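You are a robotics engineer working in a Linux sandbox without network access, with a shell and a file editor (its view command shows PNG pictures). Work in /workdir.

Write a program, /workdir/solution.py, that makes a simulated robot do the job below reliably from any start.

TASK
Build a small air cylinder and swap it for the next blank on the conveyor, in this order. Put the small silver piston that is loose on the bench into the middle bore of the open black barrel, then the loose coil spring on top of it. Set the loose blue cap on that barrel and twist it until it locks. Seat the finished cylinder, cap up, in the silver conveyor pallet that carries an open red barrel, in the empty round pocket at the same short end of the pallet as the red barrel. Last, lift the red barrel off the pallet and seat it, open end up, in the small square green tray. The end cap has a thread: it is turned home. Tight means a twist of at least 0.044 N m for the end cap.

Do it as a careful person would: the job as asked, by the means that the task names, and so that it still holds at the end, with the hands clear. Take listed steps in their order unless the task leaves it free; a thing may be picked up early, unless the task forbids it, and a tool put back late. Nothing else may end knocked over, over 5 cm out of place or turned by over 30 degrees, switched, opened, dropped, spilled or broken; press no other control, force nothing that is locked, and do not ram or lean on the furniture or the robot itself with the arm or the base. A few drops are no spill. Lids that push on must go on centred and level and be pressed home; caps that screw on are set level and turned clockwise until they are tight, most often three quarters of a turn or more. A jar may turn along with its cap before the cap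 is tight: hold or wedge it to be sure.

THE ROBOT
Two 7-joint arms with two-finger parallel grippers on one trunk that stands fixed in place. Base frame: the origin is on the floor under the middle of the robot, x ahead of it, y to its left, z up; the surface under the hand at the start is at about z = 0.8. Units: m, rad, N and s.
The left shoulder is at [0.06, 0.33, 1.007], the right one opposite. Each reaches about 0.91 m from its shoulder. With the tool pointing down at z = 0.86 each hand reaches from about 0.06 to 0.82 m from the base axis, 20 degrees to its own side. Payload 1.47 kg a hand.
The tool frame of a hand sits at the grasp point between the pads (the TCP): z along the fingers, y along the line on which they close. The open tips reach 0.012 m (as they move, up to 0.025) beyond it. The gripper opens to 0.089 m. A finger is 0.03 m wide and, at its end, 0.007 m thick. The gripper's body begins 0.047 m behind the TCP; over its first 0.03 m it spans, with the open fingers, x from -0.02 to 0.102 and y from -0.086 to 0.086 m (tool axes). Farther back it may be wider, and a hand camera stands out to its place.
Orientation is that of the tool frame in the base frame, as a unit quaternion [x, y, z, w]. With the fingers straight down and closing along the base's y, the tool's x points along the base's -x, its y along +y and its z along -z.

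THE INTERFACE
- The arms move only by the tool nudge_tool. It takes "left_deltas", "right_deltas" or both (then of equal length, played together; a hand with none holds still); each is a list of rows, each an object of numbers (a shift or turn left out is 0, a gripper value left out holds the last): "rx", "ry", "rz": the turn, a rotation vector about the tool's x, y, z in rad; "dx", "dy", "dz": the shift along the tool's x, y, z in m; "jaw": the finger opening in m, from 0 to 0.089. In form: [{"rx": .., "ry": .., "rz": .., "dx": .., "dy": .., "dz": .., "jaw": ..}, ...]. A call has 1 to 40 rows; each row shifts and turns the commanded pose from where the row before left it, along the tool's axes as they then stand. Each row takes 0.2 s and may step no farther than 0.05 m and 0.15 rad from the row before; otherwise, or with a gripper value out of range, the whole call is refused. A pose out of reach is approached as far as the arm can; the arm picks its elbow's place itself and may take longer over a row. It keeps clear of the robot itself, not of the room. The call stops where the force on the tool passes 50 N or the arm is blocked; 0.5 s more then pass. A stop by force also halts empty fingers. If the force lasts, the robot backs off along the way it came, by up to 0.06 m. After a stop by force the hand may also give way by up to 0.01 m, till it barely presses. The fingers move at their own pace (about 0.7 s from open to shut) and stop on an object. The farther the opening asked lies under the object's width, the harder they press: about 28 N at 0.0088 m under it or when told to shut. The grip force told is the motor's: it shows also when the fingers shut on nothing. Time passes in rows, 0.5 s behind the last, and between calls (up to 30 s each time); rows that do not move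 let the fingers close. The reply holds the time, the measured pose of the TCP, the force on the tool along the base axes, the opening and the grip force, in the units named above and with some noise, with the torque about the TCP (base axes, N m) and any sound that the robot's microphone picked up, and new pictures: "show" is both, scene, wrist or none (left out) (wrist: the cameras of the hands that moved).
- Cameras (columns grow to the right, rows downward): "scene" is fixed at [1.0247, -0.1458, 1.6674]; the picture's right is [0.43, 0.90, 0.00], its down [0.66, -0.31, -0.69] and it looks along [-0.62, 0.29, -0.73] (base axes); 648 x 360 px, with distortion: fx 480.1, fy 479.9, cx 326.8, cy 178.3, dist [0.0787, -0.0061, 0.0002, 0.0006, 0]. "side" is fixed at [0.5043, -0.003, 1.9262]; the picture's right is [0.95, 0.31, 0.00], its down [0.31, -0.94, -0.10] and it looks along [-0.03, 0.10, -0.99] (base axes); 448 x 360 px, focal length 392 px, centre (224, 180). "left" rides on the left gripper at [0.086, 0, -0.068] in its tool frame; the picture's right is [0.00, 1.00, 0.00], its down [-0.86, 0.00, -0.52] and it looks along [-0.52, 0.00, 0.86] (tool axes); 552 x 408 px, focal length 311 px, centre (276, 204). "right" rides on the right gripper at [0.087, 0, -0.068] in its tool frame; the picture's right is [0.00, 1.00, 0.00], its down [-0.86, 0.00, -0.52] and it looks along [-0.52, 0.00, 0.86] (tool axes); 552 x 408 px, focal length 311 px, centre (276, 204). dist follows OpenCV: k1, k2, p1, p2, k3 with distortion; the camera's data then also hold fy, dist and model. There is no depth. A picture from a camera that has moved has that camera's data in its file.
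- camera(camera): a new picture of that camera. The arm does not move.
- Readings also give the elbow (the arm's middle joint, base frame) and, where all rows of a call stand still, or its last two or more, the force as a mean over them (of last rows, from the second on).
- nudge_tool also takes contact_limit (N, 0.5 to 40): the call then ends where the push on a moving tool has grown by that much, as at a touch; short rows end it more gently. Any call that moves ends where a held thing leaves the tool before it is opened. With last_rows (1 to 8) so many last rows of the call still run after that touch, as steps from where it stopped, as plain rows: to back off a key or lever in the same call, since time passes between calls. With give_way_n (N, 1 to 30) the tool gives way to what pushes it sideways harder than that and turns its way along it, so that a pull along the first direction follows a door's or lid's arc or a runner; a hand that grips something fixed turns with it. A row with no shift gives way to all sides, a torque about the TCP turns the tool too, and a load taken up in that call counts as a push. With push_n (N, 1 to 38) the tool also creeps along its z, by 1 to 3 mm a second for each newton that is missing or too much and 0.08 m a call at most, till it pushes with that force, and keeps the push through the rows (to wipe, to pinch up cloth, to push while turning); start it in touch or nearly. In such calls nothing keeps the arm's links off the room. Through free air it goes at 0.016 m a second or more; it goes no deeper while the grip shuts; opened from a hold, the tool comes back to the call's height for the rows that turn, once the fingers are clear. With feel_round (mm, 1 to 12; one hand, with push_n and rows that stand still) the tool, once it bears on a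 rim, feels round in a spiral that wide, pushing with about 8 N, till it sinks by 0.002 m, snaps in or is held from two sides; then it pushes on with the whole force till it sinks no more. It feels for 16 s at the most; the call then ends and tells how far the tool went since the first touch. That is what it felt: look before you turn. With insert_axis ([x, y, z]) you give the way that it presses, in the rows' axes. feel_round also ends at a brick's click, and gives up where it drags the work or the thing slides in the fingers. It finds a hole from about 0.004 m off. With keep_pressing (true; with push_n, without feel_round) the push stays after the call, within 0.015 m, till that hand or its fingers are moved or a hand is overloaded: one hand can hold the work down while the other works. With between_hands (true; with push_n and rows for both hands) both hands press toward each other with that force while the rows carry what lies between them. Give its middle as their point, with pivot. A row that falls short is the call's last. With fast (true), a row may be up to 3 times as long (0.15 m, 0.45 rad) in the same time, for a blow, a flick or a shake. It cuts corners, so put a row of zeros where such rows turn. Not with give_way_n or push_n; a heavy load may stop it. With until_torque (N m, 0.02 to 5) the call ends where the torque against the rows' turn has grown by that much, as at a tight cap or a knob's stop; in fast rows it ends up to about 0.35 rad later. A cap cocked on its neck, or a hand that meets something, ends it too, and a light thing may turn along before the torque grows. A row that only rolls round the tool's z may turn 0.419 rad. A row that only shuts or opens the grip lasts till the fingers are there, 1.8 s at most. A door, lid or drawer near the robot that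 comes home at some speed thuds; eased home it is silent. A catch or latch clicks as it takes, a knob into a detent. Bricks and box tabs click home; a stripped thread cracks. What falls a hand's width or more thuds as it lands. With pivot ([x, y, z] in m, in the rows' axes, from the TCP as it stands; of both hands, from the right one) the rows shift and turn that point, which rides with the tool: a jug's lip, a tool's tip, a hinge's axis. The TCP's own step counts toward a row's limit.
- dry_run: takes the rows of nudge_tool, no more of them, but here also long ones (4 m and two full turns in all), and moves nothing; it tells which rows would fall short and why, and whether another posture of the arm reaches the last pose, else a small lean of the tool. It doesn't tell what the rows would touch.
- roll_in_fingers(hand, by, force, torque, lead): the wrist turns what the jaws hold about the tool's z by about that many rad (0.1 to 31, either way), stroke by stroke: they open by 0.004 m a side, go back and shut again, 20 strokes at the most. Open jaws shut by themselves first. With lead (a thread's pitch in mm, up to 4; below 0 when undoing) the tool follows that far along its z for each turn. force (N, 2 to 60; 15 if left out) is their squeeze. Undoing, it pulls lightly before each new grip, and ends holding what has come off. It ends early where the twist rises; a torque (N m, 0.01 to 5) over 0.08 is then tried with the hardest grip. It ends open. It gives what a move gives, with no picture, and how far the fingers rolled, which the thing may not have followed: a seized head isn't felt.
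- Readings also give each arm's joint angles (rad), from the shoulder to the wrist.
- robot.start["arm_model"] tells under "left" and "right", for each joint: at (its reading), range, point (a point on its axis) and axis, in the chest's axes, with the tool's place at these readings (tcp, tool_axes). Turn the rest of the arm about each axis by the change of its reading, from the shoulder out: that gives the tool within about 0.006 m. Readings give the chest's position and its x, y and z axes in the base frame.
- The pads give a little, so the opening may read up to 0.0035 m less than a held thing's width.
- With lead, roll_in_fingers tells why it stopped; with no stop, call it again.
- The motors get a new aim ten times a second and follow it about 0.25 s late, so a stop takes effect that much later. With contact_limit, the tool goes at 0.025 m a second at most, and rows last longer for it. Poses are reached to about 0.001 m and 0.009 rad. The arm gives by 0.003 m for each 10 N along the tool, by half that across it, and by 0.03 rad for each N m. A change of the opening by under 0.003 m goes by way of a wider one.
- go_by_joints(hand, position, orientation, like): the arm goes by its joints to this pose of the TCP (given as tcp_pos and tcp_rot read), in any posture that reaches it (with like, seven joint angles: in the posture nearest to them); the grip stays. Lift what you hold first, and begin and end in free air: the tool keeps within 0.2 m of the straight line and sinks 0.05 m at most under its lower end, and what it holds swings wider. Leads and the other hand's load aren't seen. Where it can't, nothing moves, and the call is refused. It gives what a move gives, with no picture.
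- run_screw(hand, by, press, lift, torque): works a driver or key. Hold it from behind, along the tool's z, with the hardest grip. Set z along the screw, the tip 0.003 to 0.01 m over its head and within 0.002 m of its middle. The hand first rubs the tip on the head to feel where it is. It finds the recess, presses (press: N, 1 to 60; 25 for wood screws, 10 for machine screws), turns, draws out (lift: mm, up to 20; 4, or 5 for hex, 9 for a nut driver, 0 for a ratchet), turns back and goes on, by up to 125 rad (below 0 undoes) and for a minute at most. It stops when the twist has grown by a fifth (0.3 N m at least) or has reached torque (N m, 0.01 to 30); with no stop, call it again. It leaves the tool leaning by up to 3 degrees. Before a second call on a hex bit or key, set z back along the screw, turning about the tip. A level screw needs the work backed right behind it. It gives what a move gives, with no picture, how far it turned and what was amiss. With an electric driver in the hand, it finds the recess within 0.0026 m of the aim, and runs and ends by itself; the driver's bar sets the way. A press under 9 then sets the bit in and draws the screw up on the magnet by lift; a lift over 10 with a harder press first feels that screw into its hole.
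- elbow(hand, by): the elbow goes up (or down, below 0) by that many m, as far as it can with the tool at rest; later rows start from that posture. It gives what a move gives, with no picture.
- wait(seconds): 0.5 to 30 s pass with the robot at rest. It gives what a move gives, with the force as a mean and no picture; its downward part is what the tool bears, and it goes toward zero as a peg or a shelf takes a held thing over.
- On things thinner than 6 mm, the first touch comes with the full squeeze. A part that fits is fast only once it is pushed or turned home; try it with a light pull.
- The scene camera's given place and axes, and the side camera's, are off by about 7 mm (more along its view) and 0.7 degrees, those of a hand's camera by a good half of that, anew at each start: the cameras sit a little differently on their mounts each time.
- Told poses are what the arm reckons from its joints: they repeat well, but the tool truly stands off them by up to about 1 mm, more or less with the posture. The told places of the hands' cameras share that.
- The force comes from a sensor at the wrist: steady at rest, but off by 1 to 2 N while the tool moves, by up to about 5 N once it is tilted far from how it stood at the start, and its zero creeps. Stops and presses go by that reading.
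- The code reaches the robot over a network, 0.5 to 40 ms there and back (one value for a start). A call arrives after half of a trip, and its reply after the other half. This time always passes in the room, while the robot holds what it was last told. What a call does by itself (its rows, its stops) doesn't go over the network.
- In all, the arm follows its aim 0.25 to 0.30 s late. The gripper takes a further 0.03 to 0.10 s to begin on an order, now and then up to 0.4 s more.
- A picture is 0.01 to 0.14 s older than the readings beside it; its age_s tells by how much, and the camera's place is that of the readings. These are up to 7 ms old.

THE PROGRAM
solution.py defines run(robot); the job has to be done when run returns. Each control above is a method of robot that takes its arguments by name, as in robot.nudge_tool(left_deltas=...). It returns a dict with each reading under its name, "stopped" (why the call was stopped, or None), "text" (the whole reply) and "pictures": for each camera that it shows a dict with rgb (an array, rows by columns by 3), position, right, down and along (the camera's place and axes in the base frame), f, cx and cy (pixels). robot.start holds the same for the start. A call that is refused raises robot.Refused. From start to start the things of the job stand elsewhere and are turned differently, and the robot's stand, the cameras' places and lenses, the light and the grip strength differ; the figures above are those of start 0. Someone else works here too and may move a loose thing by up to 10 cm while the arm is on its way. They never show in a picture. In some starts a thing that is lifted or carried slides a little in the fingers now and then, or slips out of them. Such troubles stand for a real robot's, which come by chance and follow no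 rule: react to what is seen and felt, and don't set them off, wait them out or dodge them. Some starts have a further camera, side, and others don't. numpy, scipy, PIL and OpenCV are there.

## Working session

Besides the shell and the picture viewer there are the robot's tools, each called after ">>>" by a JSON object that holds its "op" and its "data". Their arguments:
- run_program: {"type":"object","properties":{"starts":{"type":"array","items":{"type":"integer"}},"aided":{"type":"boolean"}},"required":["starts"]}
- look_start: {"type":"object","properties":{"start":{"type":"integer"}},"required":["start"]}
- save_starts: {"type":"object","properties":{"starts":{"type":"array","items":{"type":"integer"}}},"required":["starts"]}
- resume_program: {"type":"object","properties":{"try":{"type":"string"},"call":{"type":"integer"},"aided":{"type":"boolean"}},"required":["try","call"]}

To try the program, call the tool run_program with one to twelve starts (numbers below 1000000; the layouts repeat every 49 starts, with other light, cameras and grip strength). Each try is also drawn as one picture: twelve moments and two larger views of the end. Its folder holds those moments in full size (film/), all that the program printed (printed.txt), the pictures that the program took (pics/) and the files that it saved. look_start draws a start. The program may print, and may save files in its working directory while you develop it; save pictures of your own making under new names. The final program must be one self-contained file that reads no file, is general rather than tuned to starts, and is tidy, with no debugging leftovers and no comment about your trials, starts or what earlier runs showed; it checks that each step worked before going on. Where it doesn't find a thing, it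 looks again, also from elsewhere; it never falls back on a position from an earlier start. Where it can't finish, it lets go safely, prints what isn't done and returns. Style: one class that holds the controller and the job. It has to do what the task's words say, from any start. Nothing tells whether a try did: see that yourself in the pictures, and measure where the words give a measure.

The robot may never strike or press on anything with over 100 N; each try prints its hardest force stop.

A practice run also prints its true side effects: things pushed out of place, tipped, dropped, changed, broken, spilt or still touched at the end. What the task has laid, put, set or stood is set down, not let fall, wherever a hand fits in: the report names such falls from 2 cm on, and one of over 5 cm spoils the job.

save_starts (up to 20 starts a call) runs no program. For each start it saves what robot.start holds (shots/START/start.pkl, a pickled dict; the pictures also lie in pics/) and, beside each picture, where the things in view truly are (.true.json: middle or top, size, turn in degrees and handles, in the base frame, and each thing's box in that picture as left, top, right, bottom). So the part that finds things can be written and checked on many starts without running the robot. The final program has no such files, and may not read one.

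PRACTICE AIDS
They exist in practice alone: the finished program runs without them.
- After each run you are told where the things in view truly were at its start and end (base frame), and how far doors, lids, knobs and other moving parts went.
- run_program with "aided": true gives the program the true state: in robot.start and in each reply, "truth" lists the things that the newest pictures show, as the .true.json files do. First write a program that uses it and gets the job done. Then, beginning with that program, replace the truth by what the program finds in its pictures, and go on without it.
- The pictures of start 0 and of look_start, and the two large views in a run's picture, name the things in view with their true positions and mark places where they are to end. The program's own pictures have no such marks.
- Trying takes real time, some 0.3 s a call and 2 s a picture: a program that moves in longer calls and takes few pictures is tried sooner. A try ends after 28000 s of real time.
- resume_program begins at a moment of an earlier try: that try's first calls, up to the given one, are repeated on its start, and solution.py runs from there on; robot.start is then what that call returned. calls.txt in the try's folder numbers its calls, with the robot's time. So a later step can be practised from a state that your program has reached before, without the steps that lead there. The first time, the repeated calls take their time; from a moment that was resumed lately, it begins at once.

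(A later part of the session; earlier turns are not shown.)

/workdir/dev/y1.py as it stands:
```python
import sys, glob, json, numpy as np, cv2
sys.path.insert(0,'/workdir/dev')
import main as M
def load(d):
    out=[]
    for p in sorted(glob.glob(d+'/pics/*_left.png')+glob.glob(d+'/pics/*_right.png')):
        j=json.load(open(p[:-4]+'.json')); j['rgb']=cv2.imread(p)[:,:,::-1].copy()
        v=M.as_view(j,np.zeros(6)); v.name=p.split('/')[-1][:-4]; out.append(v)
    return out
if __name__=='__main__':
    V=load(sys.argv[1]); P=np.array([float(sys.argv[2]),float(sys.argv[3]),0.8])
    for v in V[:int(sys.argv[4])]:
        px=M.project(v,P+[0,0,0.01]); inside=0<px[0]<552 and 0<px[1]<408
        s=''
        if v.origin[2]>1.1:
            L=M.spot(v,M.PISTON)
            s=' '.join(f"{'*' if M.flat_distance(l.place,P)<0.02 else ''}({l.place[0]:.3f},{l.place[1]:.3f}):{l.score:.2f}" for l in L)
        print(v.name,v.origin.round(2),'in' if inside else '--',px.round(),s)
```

>>> {"op": "run_program", "data": {"starts": [157,112,113,114,115,116,117,118,119,120,121,122], "aided": false}}

```text
start 157: the program ran to its end; ended at 498 s after 312 calls; force stops 0; side effects: none; picture: runs/048_start157/film.png
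truly, at the start (base frame, m): small piston middle [0.51, -0.211, 0.811], turned 98.0 degrees; barrel black top [0.442, 0.062, 0.802], turned 113.0 degrees; coil spring middle [0.453, -0.222, 0.808], turned -16.0 degrees; narrow-bore barrel middle [0.442, 0.062, 0.812], turned 150.0 degrees; pallet 07 front left pocket top [0.711, 0.324, 0.965], turned -90.0 degrees; wide-bore barrel middle [0.711, 0.258, 0.977], turned -80.0 degrees; green sample tray top [0.527, 0.05, 0.804], turned 85.0 degrees
truly, at the end (base frame, m): small piston middle [0.712, 0.325, 0.978], turned 158.0 degrees; barrel black top [0.711, 0.325, 0.967], turned 138.0 degrees; narrow-bore barrel middle [0.711, 0.325, 0.977], turned 175.0 degrees; pallet 07 front left pocket top [0.711, 0.324, 0.965], turned -90.0 degrees; wide-bore barrel middle [0.527, 0.05, 0.816], turned -105.0 degrees; green sample tray top [0.527, 0.05, 0.804], turned 85.0 degrees; belt start button middle [0.555, -0.395, 0.854], slid to -0.0 (shut 0.0, open 0.003)
truly, parts that move: spring feed button slides from 0 (shut) to 3 (open) mm: -0 at the start, -0 to -0 on the way, -0 at the end; cap feed button slides from 0 (shut) to 3 (open) mm: -0 at the start, -0 to -0 on the way, -0 at the end; belt stop button slides from 0 (shut) to 3 (open) mm: -0 at the start, -0 to -0 on the way, -0 at the end; emergency stop button slides from 0 (shut) to 7 (open) mm: 0 at the start, 0 to 0 on the way, 0 at the end; belt start button slides from 0 (shut) to 3 (open) mm: -0 at the start, -0 to -0 on the way, -0 at the end; left data plug back screw turns from 0 (shut) to 720 (open) degrees: 0 at the start, 0 to 0 on the way, 0 at the end; left data plug front screw turns from 0 (shut) to 720 (open) degrees: 0 at the start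, 0 to 0 on the way, 0 at the end; main switch turns from 0 (shut) to 90 (open) degrees: 90 at the start, 90 to 90 on the way, 90 at the end
The job is done.

start 112: the program ran to its end; ended at 546 s after 362 calls; force stops 0; side effects: none; picture: runs/048_start112/film.png
truly, at the start (base frame, m): small piston middle [0.4, -0.29, 0.811], turned 85.0 degrees; barrel black top [0.399, -0.141, 0.802], turned 54.0 degrees; coil spring middle [0.331, -0.286, 0.808], turned 9.0 degrees; narrow-bore barrel middle [0.399, -0.141, 0.812], turned 91.0 degrees; pallet 07 front left pocket top [0.711, 0.274, 0.965], turned -90.0 degrees; wide-bore barrel middle [0.711, 0.208, 0.977], turned -80.0 degrees; green sample tray top [0.544, 0.043, 0.804], turned -173.0 degrees; end cap middle [0.333, -0.2, 0.804], turned -90.0 degrees; relay module middle [0.503, -0.125, 0.821], turned -78.0 degrees; green sample tray middle [0.544, 0.043, 0.805], turned -173.0 degrees
truly, at the end (base frame, m): small piston middle [0.711, 0.274, 0.978], turned 155.0 degrees; barrel black top [0.71, 0.274, 0.967], turned 95.0 degrees; coil spring middle [0.711, 0.274, 0.98], turned 83.0 degrees; narrow-bore barrel middle [0.71, 0.274, 0.977], turned 132.0 degrees; pallet 07 front left pocket top [0.711, 0.274, 0.965], turned -90.0 degrees; wide-bore barrel middle [0.545, 0.043, 0.816], turned -100.0 degrees; green sample tray top [0.545, 0.043, 0.804], turned -173.0 degrees; belt start button middle [0.555, -0.445, 0.854], slid to -0.0 (shut 0.0, open 0.003)
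truly, parts that move: left data plug front screw turns from 0 (shut) to 720 (open) degrees: 0 at the start, 0 to 0 on the way, 0 at the end; breaker box door turns from 0 (shut) to 100 (open) degrees: 0 at the start, 0 to 0 on the way, 0 at the end; belt start button slides from 0 (shut) to 3 (open) mm: -0 at the start, -0 to -0 on the way, -0 at the end; main switch turns from 0 (shut) to 90 (open) degrees: 90 at the start, 90 to 90 on the way, 90 at the end; right data plug front screw turns from 0 (shut) to 720 (open) degrees: 0 at the start, 0 to 0 on the way, 0 at the end; right data plug back screw turns from 0 (shut) to 720 (open) degrees: 0 at the start, 0 to 0 on the way, 0 at the end; belt direction switch turns from 0 (shut) to 90 (open) degrees: 0 at the start, 0 to 0 on the way, 0 at the end; belt stop button slides from 0 (shut) to 3 (open) mm: -0 at the start, -0 to -0 on the way, -0 at the end
Trouble: the black barrel is not where it was seen.
The job is done.

start 113: the program ran to its end; ended at 479 s after 329 calls; force stops 0; side effects: none; picture: runs/048_start113/film.png
truly, at the start (base frame, m): small piston middle [0.489, -0.208, 0.811], turned -62.0 degrees; barrel black top [0.362, -0.083, 0.802], turned 114.0 degrees; coil spring middle [0.456, -0.017, 0.808], turned 127.0 degrees; narrow-bore barrel middle [0.362, -0.083, 0.812], turned 151.0 degrees; pallet 07 front left pocket top [0.711, 0.274, 0.965], turned -90.0 degrees; wide-bore barrel middle [0.711, 0.208, 0.977], turned -80.0 degrees; green sample tray top [0.518, 0.047, 0.804], turned 67.0 degrees; end cap middle [0.43, -0.164, 0.804], turned -90.0 degrees
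truly, at the end (base frame, m): small piston middle [0.711, 0.274, 0.978], turned -11.0 degrees; barrel black top [0.711, 0.275, 0.967], turned 157.0 degrees; narrow-bore barrel middle [0.711, 0.275, 0.977], turned -166.0 degrees; pallet 07 front left pocket top [0.711, 0.274, 0.965], turned -90.0 degrees; wide-bore barrel middle [0.519, 0.047, 0.816], turned -101.0 degrees; green sample tray top [0.518, 0.047, 0.804], turned 67.0 degrees
truly, parts that move: breaker box door turns from 0 (shut) to 100 (open) degrees: 0 at the start, 0 to 0 on the way, 0 at the end; left data plug front screw turns from 0 (shut) to 720 (open) degrees: 0 at the start, 0 to 0 on the way, 0 at the end; belt start button slides from 0 (shut) to 3 (open) mm: -0 at the start, -0 to -0 on the way, -0 at the end; right data plug front screw turns from 0 (shut) to 720 (open) degrees: 0 at the start, 0 to 0 on the way, 0 at the end; belt stop button slides from 0 (shut) to 3 (open) mm: -0 at the start, -0 to -0 on the way, -0 at the end; main switch turns from 0 (shut) to 90 (open) degrees: 90 at the start, 90 to 90 on the way, 90 at the end; spring slide slides from 0 (shut) to 68 (open) mm: 0 at the start, 0 to 0 on the way, 0 at the end; left data plug back screw turns from 0 (shut) to 720 (open) degrees: 0 at the start, 0 to 0 on the way, 0 at the end
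Trouble: that is the spring, not the piston.
The job is done.

start 114: the program ran to its end; ended at 528 s after 347 calls; force stops 0; side effects: none; picture: runs/048_start114/film.png
truly, at the start (base frame, m): small piston middle [0.312, 0.255, 0.811], turned 172.0 degrees; barrel black top [0.337, 0.32, 0.802], turned 56.0 degrees; coil spring middle [0.396, 0.293, 0.808], turned 5.0 degrees; narrow-bore barrel middle [0.337, 0.32, 0.812], turned 93.0 degrees; pallet 07 front left pocket top [0.344, 0.732, 0.965], turned -45.0 degrees; wide-bore barrel middle [0.391, 0.685, 0.977], turned -35.0 degrees; green sample tray top [0.392, 0.434, 0.804], turned 103.0 degrees; end cap middle [0.426, 0.253, 0.804], turned -45.0 degrees
truly, at the end (base frame, m): small piston middle [0.344, 0.732, 0.978], turned -125.0 degrees; barrel black top [0.344, 0.732, 0.967], turned 112.0 degrees; narrow-bore barrel middle [0.344, 0.732, 0.977], turned 149.0 degrees; pallet 07 front left pocket top [0.344, 0.731, 0.965], turned -45.0 degrees; wide-bore barrel middle [0.392, 0.433, 0.816], turned -64.0 degrees; green sample tray top [0.392, 0.434, 0.804], turned 103.0 degrees; end cap middle [0.344, 0.732, 0.99], turned 26.0 degrees; workpiece pallet middle [0.406, 0.747, 0.951], turned -45.0 degrees; left data plug front screw middle [0.516, 0.531, 0.864], turned to 0.0 degrees (shut 0.0, open 720.0); left data plug middle [0.532, 0.548, 0.856], turned -45.0 degrees; green sample tray middle [0.392, 0.434, 0.805], turned 103.0 degrees; relay module middle [0.493, 0.426, 0.821], turned -33.0 degrees
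truly, parts that move: circuit breaker turns from 0 (shut) to 50 (open) degrees: 50 at the start, 50 to 50 on the way, 50 at the end; breaker box door turns from 0 (shut) to 100 (open) degrees: 0 at the start, 0 to 0 on the way, 0 at the end; left data plug front screw turns from 0 (shut) to 720 (open) degrees: 0 at the start, 0 to 0 on the way, 0 at the end; right data plug front screw turns from 0 (shut) to 720 (open) degrees: 0 at the start, 0 to 0 on the way, 0 at the end; belt start button slides from 0 (shut) to 3 (open) mm: -0 at the start, -0 to -0 on the way, -0 at the end; main switch turns from 0 (shut) to 90 (open) degrees: 90 at the start, 90 to 90 on the way, 90 at the end; right data plug back screw turns from 0 (shut) to 720 (open) degrees: 0 at the start, 0 to 0 on the way, 0 at the end; left clamp knob turns from 0 (shut) to 180 (open) degrees: 0 at the start, 0 to 0 on the way, 0 at the end
Trouble: the cap did not find the notches.
The job is done.

start 115: the program ran to its end; ended at 488 s after 315 calls; force stops 0; side effects: none; picture: runs/048_start115/film.png
truly, at the start (base frame, m): small piston middle [0.258, -0.13, 0.811], turned -31.0 degrees; barrel black top [0.31, 0.006, 0.802], turned 62.0 degrees; coil spring middle [0.486, -0.313, 0.808], turned 99.0 degrees; narrow-bore barrel middle [0.31, 0.006, 0.812], turned 99.0 degrees; pallet 07 front left pocket top [0.711, 0.274, 0.965], turned -90.0 degrees; wide-bore barrel middle [0.711, 0.208, 0.977], turned -80.0 degrees; green sample tray top [0.506, -0.187, 0.804], turned -47.0 degrees; end cap middle [0.43, -0.171, 0.804], turned -90.0 degrees; green sample tray middle [0.506, -0.187, 0.805], turned -47.0 degrees; left data plug front screw middle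 [0.69, 0.011, 0.864], turned to 0.0 degrees (shut 0.0, open 720.0)
truly, at the end (base frame, m): small piston middle [0.711, 0.274, 0.978], turned 14.0 degrees; barrel black top [0.71, 0.274, 0.967], turned 106.0 degrees; coil spring middle [0.711, 0.273, 0.98], turned -165.0 degrees; narrow-bore barrel middle [0.71, 0.274, 0.977], turned 143.0 degrees; pallet 07 front left pocket top [0.711, 0.274, 0.965], turned -90.0 degrees; wide-bore barrel middle [0.505, -0.187, 0.816], turned -120.0 degrees; green sample tray top [0.506, -0.187, 0.804], turned -47.0 degrees; belt stop button middle [0.555, -0.493, 0.854], slid to -0.0 (shut 0.0, open 0.003); belt start button middle [0.555, -0.445, 0.854], slid to -0.0 (shut 0.0, open 0.003)
truly, parts that move: left data plug front screw turns from 0 (shut) to 720 (open) degrees: 0 at the start, 0 to 0 on the way, 0 at the end; cap feed button slides from 0 (shut) to 3 (open) mm: -0 at the start, -0 to -0 on the way, -0 at the end; spring feed button slides from 0 (shut) to 3 (open) mm: -0 at the start, -0 to -0 on the way, -0 at the end; belt stop button slides from 0 (shut) to 3 (open) mm: -0 at the start, -0 to -0 on the way, -0 at the end; belt start button slides from 0 (shut) to 3 (open) mm: -0 at the start, -0 to -0 on the way, -0 at the end; breaker box door turns from 0 (shut) to 100 (open) degrees: 0 at the start, 0 to 0 on the way, 0 at the end; circuit breaker turns from 0 (shut) to 50 (open) degrees: 50 at the start, 50 to 50 on the way, 50 at the end; left data plug back screw turns from 0 (shut) to 720 (open) degrees: 0 at the start, 0 to 0 on the way, 0 at the end
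The job is done.

start 116: the program ran to its end; ended at 569 s after 373 calls; force stops 0; side effects: none; picture: runs/048_start116/film.png
truly, at the start (base frame, m): small piston middle [0.419, -0.297, 0.811], turned -18.0 degrees; barrel black top [0.503, -0.11, 0.802], turned 12.0 degrees; coil spring middle [0.453, -0.288, 0.808], turned 169.0 degrees; narrow-bore barrel middle [0.503, -0.11, 0.812], turned 49.0 degrees; pallet 07 front left pocket top [0.761, 0.224, 0.965], turned -90.0 degrees; wide-bore barrel middle [0.761, 0.158, 0.977], turned -80.0 degrees; green sample tray top [0.572, -0.006, 0.804], turned 56.0 degrees; end cap middle [0.379, -0.25, 0.804], turned -90.0 degrees; relay module middle [0.549, -0.175, 0.821], turned -78.0 degrees
truly, at the end (base frame, m): small piston middle [0.762, 0.225, 0.978], turned 27.0 degrees; barrel black top [0.761, 0.224, 0.967], turned 45.0 degrees; coil spring middle [0.762, 0.225, 0.98], turned -140.0 degrees; narrow-bore barrel middle [0.761, 0.224, 0.977], turned 82.0 degrees; pallet 07 front left pocket top [0.761, 0.224, 0.965], turned -90.0 degrees; wide-bore barrel middle [0.572, -0.006, 0.816], turned -100.0 degrees; green sample tray top [0.572, -0.006, 0.804], turned 56.0 degrees; belt stop button middle [0.605, -0.543, 0.854], slid to -0.0 (shut 0.0, open 0.003)
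truly, parts that move: left data plug front screw turns from 0 (shut) to 720 (open) degrees: 0 at the start, 0 to 0 on the way, 0 at the end; left data plug back screw turns from 0 (shut) to 720 (open) degrees: 0 at the start, 0 to 0 on the way, 0 at the end; breaker box door turns from 0 (shut) to 100 (open) degrees: 0 at the start, 0 to 0 on the way, 0 at the end; belt start button slides from 0 (shut) to 3 (open) mm: -0 at the start, -0 to -0 on the way, -0 at the end; belt stop button slides from 0 (shut) to 3 (open) mm: -0 at the start, -0 to -0 on the way, -0 at the end; main switch turns from 0 (shut) to 90 (open) degrees: 90 at the start, 90 to 90 on the way, 90 at the end; right data plug front screw turns from 0 (shut) to 720 (open) degrees: 0 at the start, 0 to 0 on the way, 0 at the end; right data plug back screw turns from 0 (shut) to 720 (open) degrees: 0 at the start, 0 to 0 on the way, 0 at the end
Trouble: that is the spring, not the piston.
Trouble: the fingers missed the piston.
Trouble: the piston is not where it was seen.
The job is done.

start 117: the program ran to its end; ended at 499 s after 332 calls; force stops 0; side effects: none; picture: runs/048_start117/film.png
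truly, at the start (base frame, m): small piston middle [0.322, -0.082, 0.811], turned 84.0 degrees; barrel black top [0.415, -0.123, 0.802], turned -82.0 degrees; coil spring middle [0.342, -0.246, 0.808], turned 110.0 degrees; narrow-bore barrel middle [0.415, -0.123, 0.812], turned -45.0 degrees; pallet 07 front left pocket top [0.711, 0.224, 0.965], turned -90.0 degrees; wide-bore barrel middle [0.711, 0.158, 0.977], turned -80.0 degrees; green sample tray top [0.581, -0.012, 0.804], turned -170.0 degrees; end cap middle [0.43, -0.191, 0.804], turned -90.0 degrees
truly, at the end (base frame, m): small piston middle [0.711, 0.225, 0.978], turned 104.0 degrees; barrel black top [0.71, 0.225, 0.967], turned -46.0 degrees; narrow-bore barrel middle [0.71, 0.225, 0.977], turned -9.0 degrees; pallet 07 front left pocket top [0.711, 0.224, 0.965], turned -90.0 degrees; wide-bore barrel middle [0.581, -0.011, 0.816], turned -98.0 degrees; green sample tray top [0.581, -0.012, 0.804], turned -170.0 degrees
truly, parts that move: left data plug front screw turns from 0 (shut) to 720 (open) degrees: 0 at the start, 0 to 0 on the way, 0 at the end; main switch turns from 0 (shut) to 90 (open) degrees: 90 at the start, 90 to 90 on the way, 90 at the end; belt stop button slides from 0 (shut) to 3 (open) mm: -0 at the start, -0 to -0 on the way, -0 at the end; breaker box door turns from 0 (shut) to 100 (open) degrees: 0 at the start, 0 to 0 on the way, 0 at the end; belt start button slides from 0 (shut) to 3 (open) mm: -0 at the start, -0 to -0 on the way, -0 at the end; right data plug front screw turns from 0 (shut) to 720 (open) degrees: 0 at the start, 0 to 0 on the way, 0 at the end; left data plug back screw turns from 0 (shut) to 720 (open) degrees: 0 at the start, 0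 to 0 on the way, 0 at the end; left clamp knob turns from 0 (shut) to 180 (open) degrees: 0 at the start, 0 to 0 on the way, 0 at the end
The job is done.

start 118: the program ran to its end; ended at 448 s after 288 calls; force stops 0; side effects: none; picture: runs/048_start118/film.png
truly, at the start (base frame, m): small piston middle [0.46, -0.353, 0.811], turned -39.0 degrees; barrel black top [0.465, -0.181, 0.802], turned 26.0 degrees; coil spring middle [0.415, -0.414, 0.808], turned -149.0 degrees; narrow-bore barrel middle [0.465, -0.181, 0.812], turned 63.0 degrees; pallet 07 front left pocket top [0.711, 0.224, 0.965], turned -90.0 degrees; wide-bore barrel middle [0.711, 0.158, 0.977], turned -80.0 degrees; green sample tray top [0.556, -0.032, 0.804], turned -131.0 degrees
truly, at the end (base frame, m): small piston middle [0.711, 0.223, 0.978], turned 38.0 degrees; barrel black top [0.711, 0.223, 0.967], turned 64.0 degrees; narrow-bore barrel middle [0.711, 0.223, 0.977], turned 101.0 degrees; pallet 07 front left pocket top [0.711, 0.224, 0.965], turned -90.0 degrees; wide-bore barrel middle [0.556, -0.033, 0.816], turned -102.0 degrees; green sample tray top [0.556, -0.032, 0.804], turned -131.0 degrees; belt stop button middle [0.555, -0.543, 0.854], slid to -0.0 (shut 0.0, open 0.003); belt start button middle [0.555, -0.495, 0.854], slid to -0.0 (shut 0.0, open 0.003)
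truly, parts that move: right data plug front screw turns from 0 (shut) to 720 (open) degrees: 0 at the start, 0 to 0 on the way, 0 at the end; belt start button slides from 0 (shut) to 3 (open) mm: -0 at the start, -0 to -0 on the way, -0 at the end; breaker box door turns from 0 (shut) to 100 (open) degrees: 0 at the start, 0 to 0 on the way, 0 at the end; left data plug front screw turns from 0 (shut) to 720 (open) degrees: 0 at the start, 0 to 0 on the way, 0 at the end; main switch turns from 0 (shut) to 90 (open) degrees: 90 at the start, 90 to 90 on the way, 90 at the end; belt stop button slides from 0 (shut) to 3 (open) mm: -0 at the start, -0 to -0 on the way, -0 at the end; belt direction switch turns from 0 (shut) to 90 (open) degrees: 0 at the start, 0 to 0 on the way, 0 at the end; cap feed button slides from 0 (shut) to 3 (open) mm: -0 at the start, -0 to -0 on the way, -0 at the end
The job is done.

start 119: the program ran to its end; ended at 472 s after 311 calls; force stops 0; side effects: none; picture: runs/048_start119/film.png
truly, at the start (base frame, m): small piston middle [0.449, 0.196, 0.811], turned -45.0 degrees; barrel black top [0.414, 0.272, 0.802], turned -47.0 degrees; coil spring middle [0.271, 0.206, 0.808], turned 27.0 degrees; narrow-bore barrel middle [0.414, 0.272, 0.812], turned -10.0 degrees; pallet 07 front left pocket top [0.344, 0.732, 0.965], turned -45.0 degrees; wide-bore barrel middle [0.391, 0.685, 0.977], turned -35.0 degrees; green sample tray top [0.463, 0.407, 0.804], turned -67.0 degrees; end cap middle [0.408, 0.125, 0.804], turned -45.0 degrees; left data plug front screw middle [0.515, 0.531, 0.864], turned to 0.0 degrees (shut 0.0, open 720.0); relay module middle [0.475, 0.299, 0.821], turned -33.0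 degrees; green sample tray middle [0.463, 0.407, 0.805], turned -67.0 degrees; workpiece pallet middle [0.407, 0.748, 0.951], turned -45.0 degrees
truly, at the end (base frame, m): small piston middle [0.345, 0.732, 0.978], turned 3.0 degrees; barrel black top [0.345, 0.732, 0.967], turned 11.0 degrees; narrow-bore barrel middle [0.345, 0.732, 0.977], turned 48.0 degrees; pallet 07 front left pocket top [0.344, 0.732, 0.965], turned -45.0 degrees; wide-bore barrel middle [0.464, 0.408, 0.816], turned -74.0 degrees; green sample tray top [0.463, 0.407, 0.804], turned -67.0 degrees; end cap middle [0.345, 0.732, 0.99], turned 39.0 degrees; workpiece pallet middle [0.407, 0.748, 0.951], turned -45.0 degrees; left data plug front screw middle [0.515, 0.531, 0.864], turned to 0.0 degrees (shut 0.0, open 720.0); left data plug middle [0.532, 0.548, 0.856], turned -45.0 degrees
truly, parts that move: left data plug front screw turns from 0 (shut) to 720 (open) degrees: 0 at the start, 0 to 0 on the way, 0 at the end; circuit breaker turns from 0 (shut) to 50 (open) degrees: 50 at the start, 50 to 50 on the way, 50 at the end; breaker box door turns from 0 (shut) to 100 (open) degrees: 0 at the start, 0 to 0 on the way, 0 at the end; belt start button slides from 0 (shut) to 3 (open) mm: -0 at the start, -0 to -0 on the way, -0 at the end; belt stop button slides from 0 (shut) to 3 (open) mm: -0 at the start, -0 to -0 on the way, -0 at the end; main switch turns from 0 (shut) to 90 (open) degrees: 90 at the start, 90 to 90 on the way, 90 at the end; right data plug front screw turns from 0 (shut) to 720 (open) degrees: 0 at the start, 0 to 0 on the way, 0 at the end; cap feed button slides from 0 (shut) to 3 (open) mm: -0 at the start, -0 to -0 on the way, -0 at the end
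Trouble: the spring slipped out of the fingers.
The job is done.

start 120: the program ran to its end; ended at 436 s after 278 calls; force stops 0; side effects: none; picture: runs/048_start120/film.png
truly, at the start (base frame, m): small piston middle [0.283, 0.029, 0.811], turned 119.0 degrees; barrel black top [0.394, -0.088, 0.802], turned 85.0 degrees; coil spring middle [0.373, -0.301, 0.808], turned 35.0 degrees; narrow-bore barrel middle [0.394, -0.088, 0.812], turned 122.0 degrees; pallet 07 front left pocket top [0.711, 0.274, 0.965], turned -90.0 degrees; wide-bore barrel middle [0.711, 0.208, 0.977], turned -80.0 degrees; green sample tray top [0.515, -0.088, 0.804], turned 78.0 degrees; end cap middle [0.461, -0.2, 0.804], turned -90.0 degrees; green sample tray middle [0.515, -0.088, 0.805], turned 78.0 degrees
truly, at the end (base frame, m): small piston middle [0.712, 0.274, 0.978], turned 147.0 degrees; barrel black top [0.711, 0.274, 0.967], turned 124.0 degrees; narrow-bore barrel middle [0.711, 0.274, 0.977], turned 161.0 degrees; pallet 07 front left pocket top [0.711, 0.274, 0.965], turned -90.0 degrees; wide-bore barrel middle [0.516, -0.087, 0.816], turned -112.0 degrees; green sample tray top [0.515, -0.088, 0.804], turned 78.0 degrees
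truly, parts that move: breaker box door turns from 0 (shut) to 100 (open) degrees: 0 at the start, 0 to 0 on the way, 0 at the end; left data plug back screw turns from 0 (shut) to 720 (open) degrees: 0 at the start, 0 to 0 on the way, 0 at the end; circuit breaker turns from 0 (shut) to 50 (open) degrees: 50 at the start, 50 to 50 on the way, 50 at the end; left data plug front screw turns from 0 (shut) to 720 (open) degrees: 0 at the start, 0 to 0 on the way, 0 at the end; main switch turns from 0 (shut) to 90 (open) degrees: 90 at the start, 90 to 90 on the way, 90 at the end; belt start button slides from 0 (shut) to 3 (open) mm: -0 at the start, -0 to -0 on the way, -0 at the end; belt stop button slides from 0 (shut) to 3 (open) mm: -0 at the start, -0 to -0 on the way, -0 at the end; cap feed button slides from 0 (shut) to 3 (open) mm: -0 at the start, -0 to -0 on the way, -0 at the end
The job is done.

start 121: the program ran to its end; ended at 512 s after 332 calls; force stops 0; side effects: none; picture: runs/048_start121/film.png
truly, at the start (base frame, m): small piston middle [0.388, -0.245, 0.811], turned 144.0 degrees; barrel black top [0.272, 0.023, 0.802], turned 55.0 degrees; coil spring middle [0.343, -0.056, 0.808], turned 100.0 degrees; narrow-bore barrel middle [0.272, 0.023, 0.812], turned 92.0 degrees; pallet 07 front left pocket top [0.711, 0.274, 0.965], turned -90.0 degrees; wide-bore barrel middle [0.711, 0.208, 0.977], turned -80.0 degrees; green sample tray top [0.528, -0.121, 0.804], turned 2.0 degrees; end cap middle [0.43, -0.11, 0.804], turned -90.0 degrees; green sample tray middle [0.528, -0.121, 0.805], turned 2.0 degrees
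truly, at the end (base frame, m): small piston middle [0.711, 0.274, 0.978], turned -134.0 degrees; barrel black top [0.711, 0.274, 0.967], turned 99.0 degrees; narrow-bore barrel middle [0.711, 0.274, 0.977], turned 136.0 degrees; pallet 07 front left pocket top [0.711, 0.274, 0.965], turned -90.0 degrees; wide-bore barrel middle [0.528, -0.121, 0.816], turned -114.0 degrees; green sample tray top [0.528, -0.121, 0.804], turned 2.0 degrees; cap feed button middle [0.555, -0.541, 0.854], slid to -0.0 (shut 0.0, open 0.003); spring feed button middle [0.555, -0.589, 0.854], slid to -0.0 (shut 0.0, open 0.003); belt stop button middle [0.555, -0.493, 0.854], slid to -0.0 (shut 0.0, open 0.003); belt start button middle [0.555, -0.445, 0.854], slid to -0.0 (shut 0.0, open 0.003)
truly, parts that move: breaker box door turns from 0 (shut) to 100 (open) degrees: 0 at the start, 0 to 0 on the way, 0 at the end; circuit breaker turns from 0 (shut) to 50 (open) degrees: 50 at the start, 50 to 50 on the way, 50 at the end; left data plug back screw turns from 0 (shut) to 720 (open) degrees: 0 at the start, 0 to 0 on the way, 0 at the end; belt start button slides from 0 (shut) to 3 (open) mm: -0 at the start, -0 to -0 on the way, -0 at the end; right data plug front screw turns from 0 (shut) to 720 (open) degrees: 0 at the start, 0 to 0 on the way, 0 at the end; belt stop button slides from 0 (shut) to 3 (open) mm: -0 at the start, -0 to -0 on the way, -0 at the end; main switch turns from 0 (shut) to 90 (open) degrees: 90 at the start, 90 to 90 on the way, 90 at the end; cap feed button slides from 0 (shut) to 3 (open) mm: -0 at the start, -0 to -0 on the way, -0 at the end
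Trouble: that is the spring, not the piston.
The job is done.

start 122: the program ran to its end; ended at 487 s after 327 calls; force stops 0; side effects: none; picture: runs/048_start122/film.png
truly, at the start (base frame, m): small piston middle [0.402, -0.303, 0.811], turned 92.0 degrees; barrel black top [0.376, -0.069, 0.802], turned -136.0 degrees; coil spring middle [0.42, -0.14, 0.808], turned 95.0 degrees; narrow-bore barrel middle [0.376, -0.069, 0.812], turned -99.0 degrees; pallet 07 front left pocket top [0.711, 0.274, 0.965], turned -90.0 degrees; wide-bore barrel middle [0.711, 0.208, 0.977], turned -80.0 degrees; green sample tray top [0.579, -0.148, 0.804], turned -61.0 degrees; end cap middle [0.324, -0.2, 0.804], turned -90.0 degrees; relay module middle [0.494, -0.125, 0.821], turned -78.0 degrees
truly, at the end (base frame, m): barrel black top [0.71, 0.275, 0.967], turned -93.0 degrees; narrow-bore barrel middle [0.71, 0.275, 0.977], turned -56.0 degrees; pallet 07 front left pocket top [0.711, 0.274, 0.965], turned -90.0 degrees; wide-bore barrel middle [0.578, -0.148, 0.816], turned -112.0 degrees; green sample tray top [0.579, -0.148, 0.804], turned -61.0 degrees
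truly, parts that move: breaker box door turns from 0 (shut) to 100 (open) degrees: 0 at the start, 0 to 0 on the way, 0 at the end; left data plug front screw turns from 0 (shut) to 720 (open) degrees: 0 at the start, 0 to 0 on the way, 0 at the end; belt start button slides from 0 (shut) to 3 (open) mm: -0 at the start, -0 to -0 on the way, -0 at the end; right data plug front screw turns from 0 (shut) to 720 (open) degrees: 0 at the start, 0 to 0 on the way, 0 at the end; main switch turns from 0 (shut) to 90 (open) degrees: 90 at the start, 90 to 90 on the way, 90 at the end; belt direction switch turns from 0 (shut) to 90 (open) degrees: 0 at the start, 0 to 0 on the way, 0 at the end; right data plug back screw turns from 0 (shut) to 720 (open) degrees: 0 at the start, 0 to 0 on the way, 0 at the end; belt stop button slides from 0 (shut) to 3 (open) mm: -0 at the start, -0 to -0 on the way, -0 at the end
Trouble: the piston is not where it was seen.
The job is done.
```

```bash
cd /workdir; python dev/y1.py runs/048_start116 0.419 -0.297 34 | cut -c1-170; echo; python dev/y1.py runs/048_start122 0.402 -0.303 24 | cut -c1-170; ls runs/048_start119/pics | grep png | sed -n 14,45p | tr '\n' ' '
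```

```text
000_left [0.29 0.09 1.28] in [ 17. 114.] (0.388,0.129):0.34 (0.644,0.358):0.27 (0.450,-0.281):0.27 (0.395,0.148):0.24 (0.394,0.235):0.22
000_right [ 0.23 -0.23  1.25] in [230. 160.] (0.446,-0.289):0.43 *(0.413,-0.298):0.38 (0.280,-0.185):0.34 (0.258,-0.148):0.22 (0.549,-0.304):0.21
004_right [ 0.38 -0.04  1.14] in [114. 191.] *(0.416,-0.293):0.36 (0.452,-0.287):0.27 (0.922,-0.260):0.25 (0.922,0.051):0.18 (0.574,-0.342):0.15
007_right [ 0.36 -0.17  1.14] in [252. 154.] (0.449,-0.287):0.40 *(0.415,-0.295):0.37 (0.612,-0.510):0.21 (0.584,-0.361):0.20 (0.553,-0.671):0.18
010_right [ 0.4  -0.11  1.04] in [ 68. 147.] 
013_right [ 0.42 -0.08  0.96] -- [-90. 203.] 
015_right [ 0.49 -0.07  0.97] in [151. 336.] 
018_right [ 0.57 -0.06  0.96] in [399. 379.] 
020_right [ 0.57 -0.1   1.04] in [337. 283.] 
035_right [ 0.48 -0.08  0.95] -- [-72. 238.] 
040_right [ 0.57 -0.23  1.11] in [385. 153.] (0.458,-0.286):0.51 *(0.425,-0.294):0.44 (0.543,-0.160):0.38 (0.546,-0.184):0.30
045_right [ 0.39 -0.17  1.11] in [245. 160.] *(0.416,-0.293):0.45 (0.449,-0.287):0.36 (0.613,-0.513):0.19 (0.546,-0.164):0.19 (0.563,-0.186):0.16
050_right [ 0.57 -0.23  1.11] in [273. 189.] *(0.424,-0.293):0.45 (0.456,-0.285):0.42 (0.544,-0.184):0.23 (0.591,-0.448):0.21 (0.587,-0.505):0.20
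054_right [ 0.52 -0.24  0.95] in [260. 254.] 
057_right [ 0.41 -0.21  0.95] in [214. 204.] 
059_right [ 0.43 -0.25  0.95] in [203. 106.] 
064_right [ 0.53 -0.21  1.14] in [279. 161.] *(0.422,-0.292):0.44 (0.456,-0.284):0.37 (0.590,-0.499):0.31 (0.593,-0.359):0.19 (0.590,-0.522):0.16
069_right [ 0.48 -0.08  0.95] -- [-74. 238.] 
074_right [ 0.55 -0.24  1.11] in [380. 128.] (0.457,-0.286):0.67 (0.544,-0.159):0.42 *(0.424,-0.295):0.38 (0.547,-0.183):0.22
079_right [ 0.4  -0.17  1.11] in [276. 163.] (0.450,-0.286):0.36 *(0.416,-0.293):0.30 (0.534,-0.162):0.19 (0.562,-0.163):0.16
084_right [ 0.55 -0.27  1.11] in [276. 162.] (0.456,-0.286):0.69 *(0.423,-0.295):0.36
088_right [ 0.5  -0.27  0.95] in [279. 209.] 
091_right [ 0.4  -0.21  0.95] in [275. 211.] 
093_right [ 0.41 -0.26  0.95] in [276. 117.] 
103_right [ 0.48 -0.08  0.95] -- [-73. 239.] 
108_right [ 0.55 -0.24  1.11] in [381. 131.] (0.421,-0.205):1.05 (0.457,-0.287):0.66 (0.544,-0.160):0.40 (0.547,-0.184):0.25
112_right [ 0.43 -0.17  1.11] in [275. 162.] (0.414,-0.202):0.93 (0.450,-0.285):0.30 (0.539,-0.185):0.16
117_right [ 0.55 -0.31  1.11] in [276. 161.] (0.421,-0.206):1.16 (0.459,-0.287):0.84 (0.543,-0.155):0.25
121_right [ 0.5  -0.29  0.95] in [275. 209.] 
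124_right [ 0.43 -0.21  0.95] in [276. 210.] 
126_right [ 0.42 -0.26  0.95] in [275. 115.] 
130_right [ 0.34 -0.18  1.14] in [276. 162.] (0.411,-0.204):0.81 (0.448,-0.287):0.46 (0.613,-0.509):0.30
133_right [ 0.51 -0.1   1.14] in [326. 211.] (0.418,-0.200):0.86 (0.453,-0.282):0.38 (0.543,-0.165):0.32 (0.592,-0.517):0.28 (0.546,-0.188):0.22
137_right [ 0.48 -0.08  0.95] -- [-72. 238.] 

000_left [0.22 0.09 1.33] in [ 49. 137.] (0.415,-0.139):0.46 (0.330,0.152):0.34 (0.659,0.093):0.26 (0.381,0.358):0.26 (0.582,0.411):0.26
000_right [ 0.25 -0.2   1.3 ] in [213. 127.] (0.415,-0.143):0.88 *(0.400,-0.307):0.69 (0.531,-0.318):0.17
004_right [ 0.24 -0.02  1.14] in [117. 236.] (0.417,-0.141):0.59 *(0.402,-0.308):0.50
007_right [ 0.29 -0.07  1.14] in [162. 216.] (0.416,-0.140):0.70 *(0.401,-0.307):0.67
010_right [ 0.28 -0.09  1.04] in [ 71. 218.] 
012_right [ 0.29 -0.05  0.96] -- [-62. 289.] 
015_right [ 0.36 -0.03  0.97] in [216. 373.] 
017_right [ 0.43 -0.    0.96] in [486. 369.] 
019_right [ 0.44 -0.05  1.04] in [406. 271.] 
034_right [ 0.34 -0.05  0.95] -- [ -5. 323.] 
039_right [ 0.48 -0.06  1.11] in [430. 209.] (0.422,-0.139):0.78 *(0.405,-0.302):0.36 (0.491,-0.116):0.29
045_right [ 0.32 -0.05  1.11] in [165. 238.] (0.415,-0.139):0.64 *(0.401,-0.306):0.52 (0.568,-0.492):0.17
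050_right [ 0.5  -0.04  1.11] in [353. 258.] (0.419,-0.137):0.62 *(0.404,-0.302):0.43 (0.487,-0.117):0.27 (0.543,-0.489):0.15
054_right [ 0.46 -0.07  0.95] in [372. 370.] 
057_right [ 0.35 -0.08  0.95] in [ 85. 330.] 
059_right [ 0.39 -0.11  0.95] in [ 60. 278.] 
064_right [ 0.29 -0.07  1.14] in [160. 214.] (0.447,-0.084):0.66 *(0.401,-0.307):0.45
067_right [ 0.32 -0.19  1.14] in [278. 159.] *(0.399,-0.303):0.69
070_right [ 0.34 -0.05  0.95] -- [ -6. 321.] 
076_right [ 0.48 -0.18  1.11] in [395. 130.] (0.453,-0.081):0.71 *(0.405,-0.303):0.61
081_right [ 0.38 -0.17  1.11] in [275. 162.] *(0.399,-0.302):0.49 (0.553,-0.460):0.20 (0.564,-0.479):0.15
085_right [ 0.53 -0.28  1.11] in [275. 162.] *(0.404,-0.301):0.89 (0.450,-0.076):0.62 (0.540,-0.470):0.24 (0.545,-0.401):0.19
090_right [ 0.48 -0.27  0.95] in [275. 210.] 
093_right [ 0.39 -0.22  0.95] in [275. 209.] 
048_left.png 053_left.png 057_left.png 060_left.png 062_left.png 089_left.png 095_left.png 099_left.png 101_left.png 105_left.png 109_left.png 114_left.png 119_left.png 123_left.png 126_left.png 128_left.png 139_left.png 145_left.png 148_left.png 151_left.png 154_left.png 158_left.png 163_left.png 167_left.png 170_left.png 172_left.png 186_left.png 192_left.png 196_left.png 199_left.png 204_left.png 208_left.png 
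```

```bash
cd /workdir; python - <<'EOF'
import cv2,numpy as np,glob
ims=[]
for d,n in (('116',84),('116',117),('122',50),('122',64),('119',139),('119',186)):
    im=cv2.imread(glob.glob(f'runs/048_start{d}/pics/{n:03d}_[lr]*.png')[0]); cv2.putText(im,f'{d}/{n}',(5,20),0,0.7,(0,255,255),2); ims.append(im)
cv2.imwrite('pics/a.png',np.vstack([np.hstack(ims[:3]),np.hstack(ims[3:])]))
EOF
```

```text
(no output)
```

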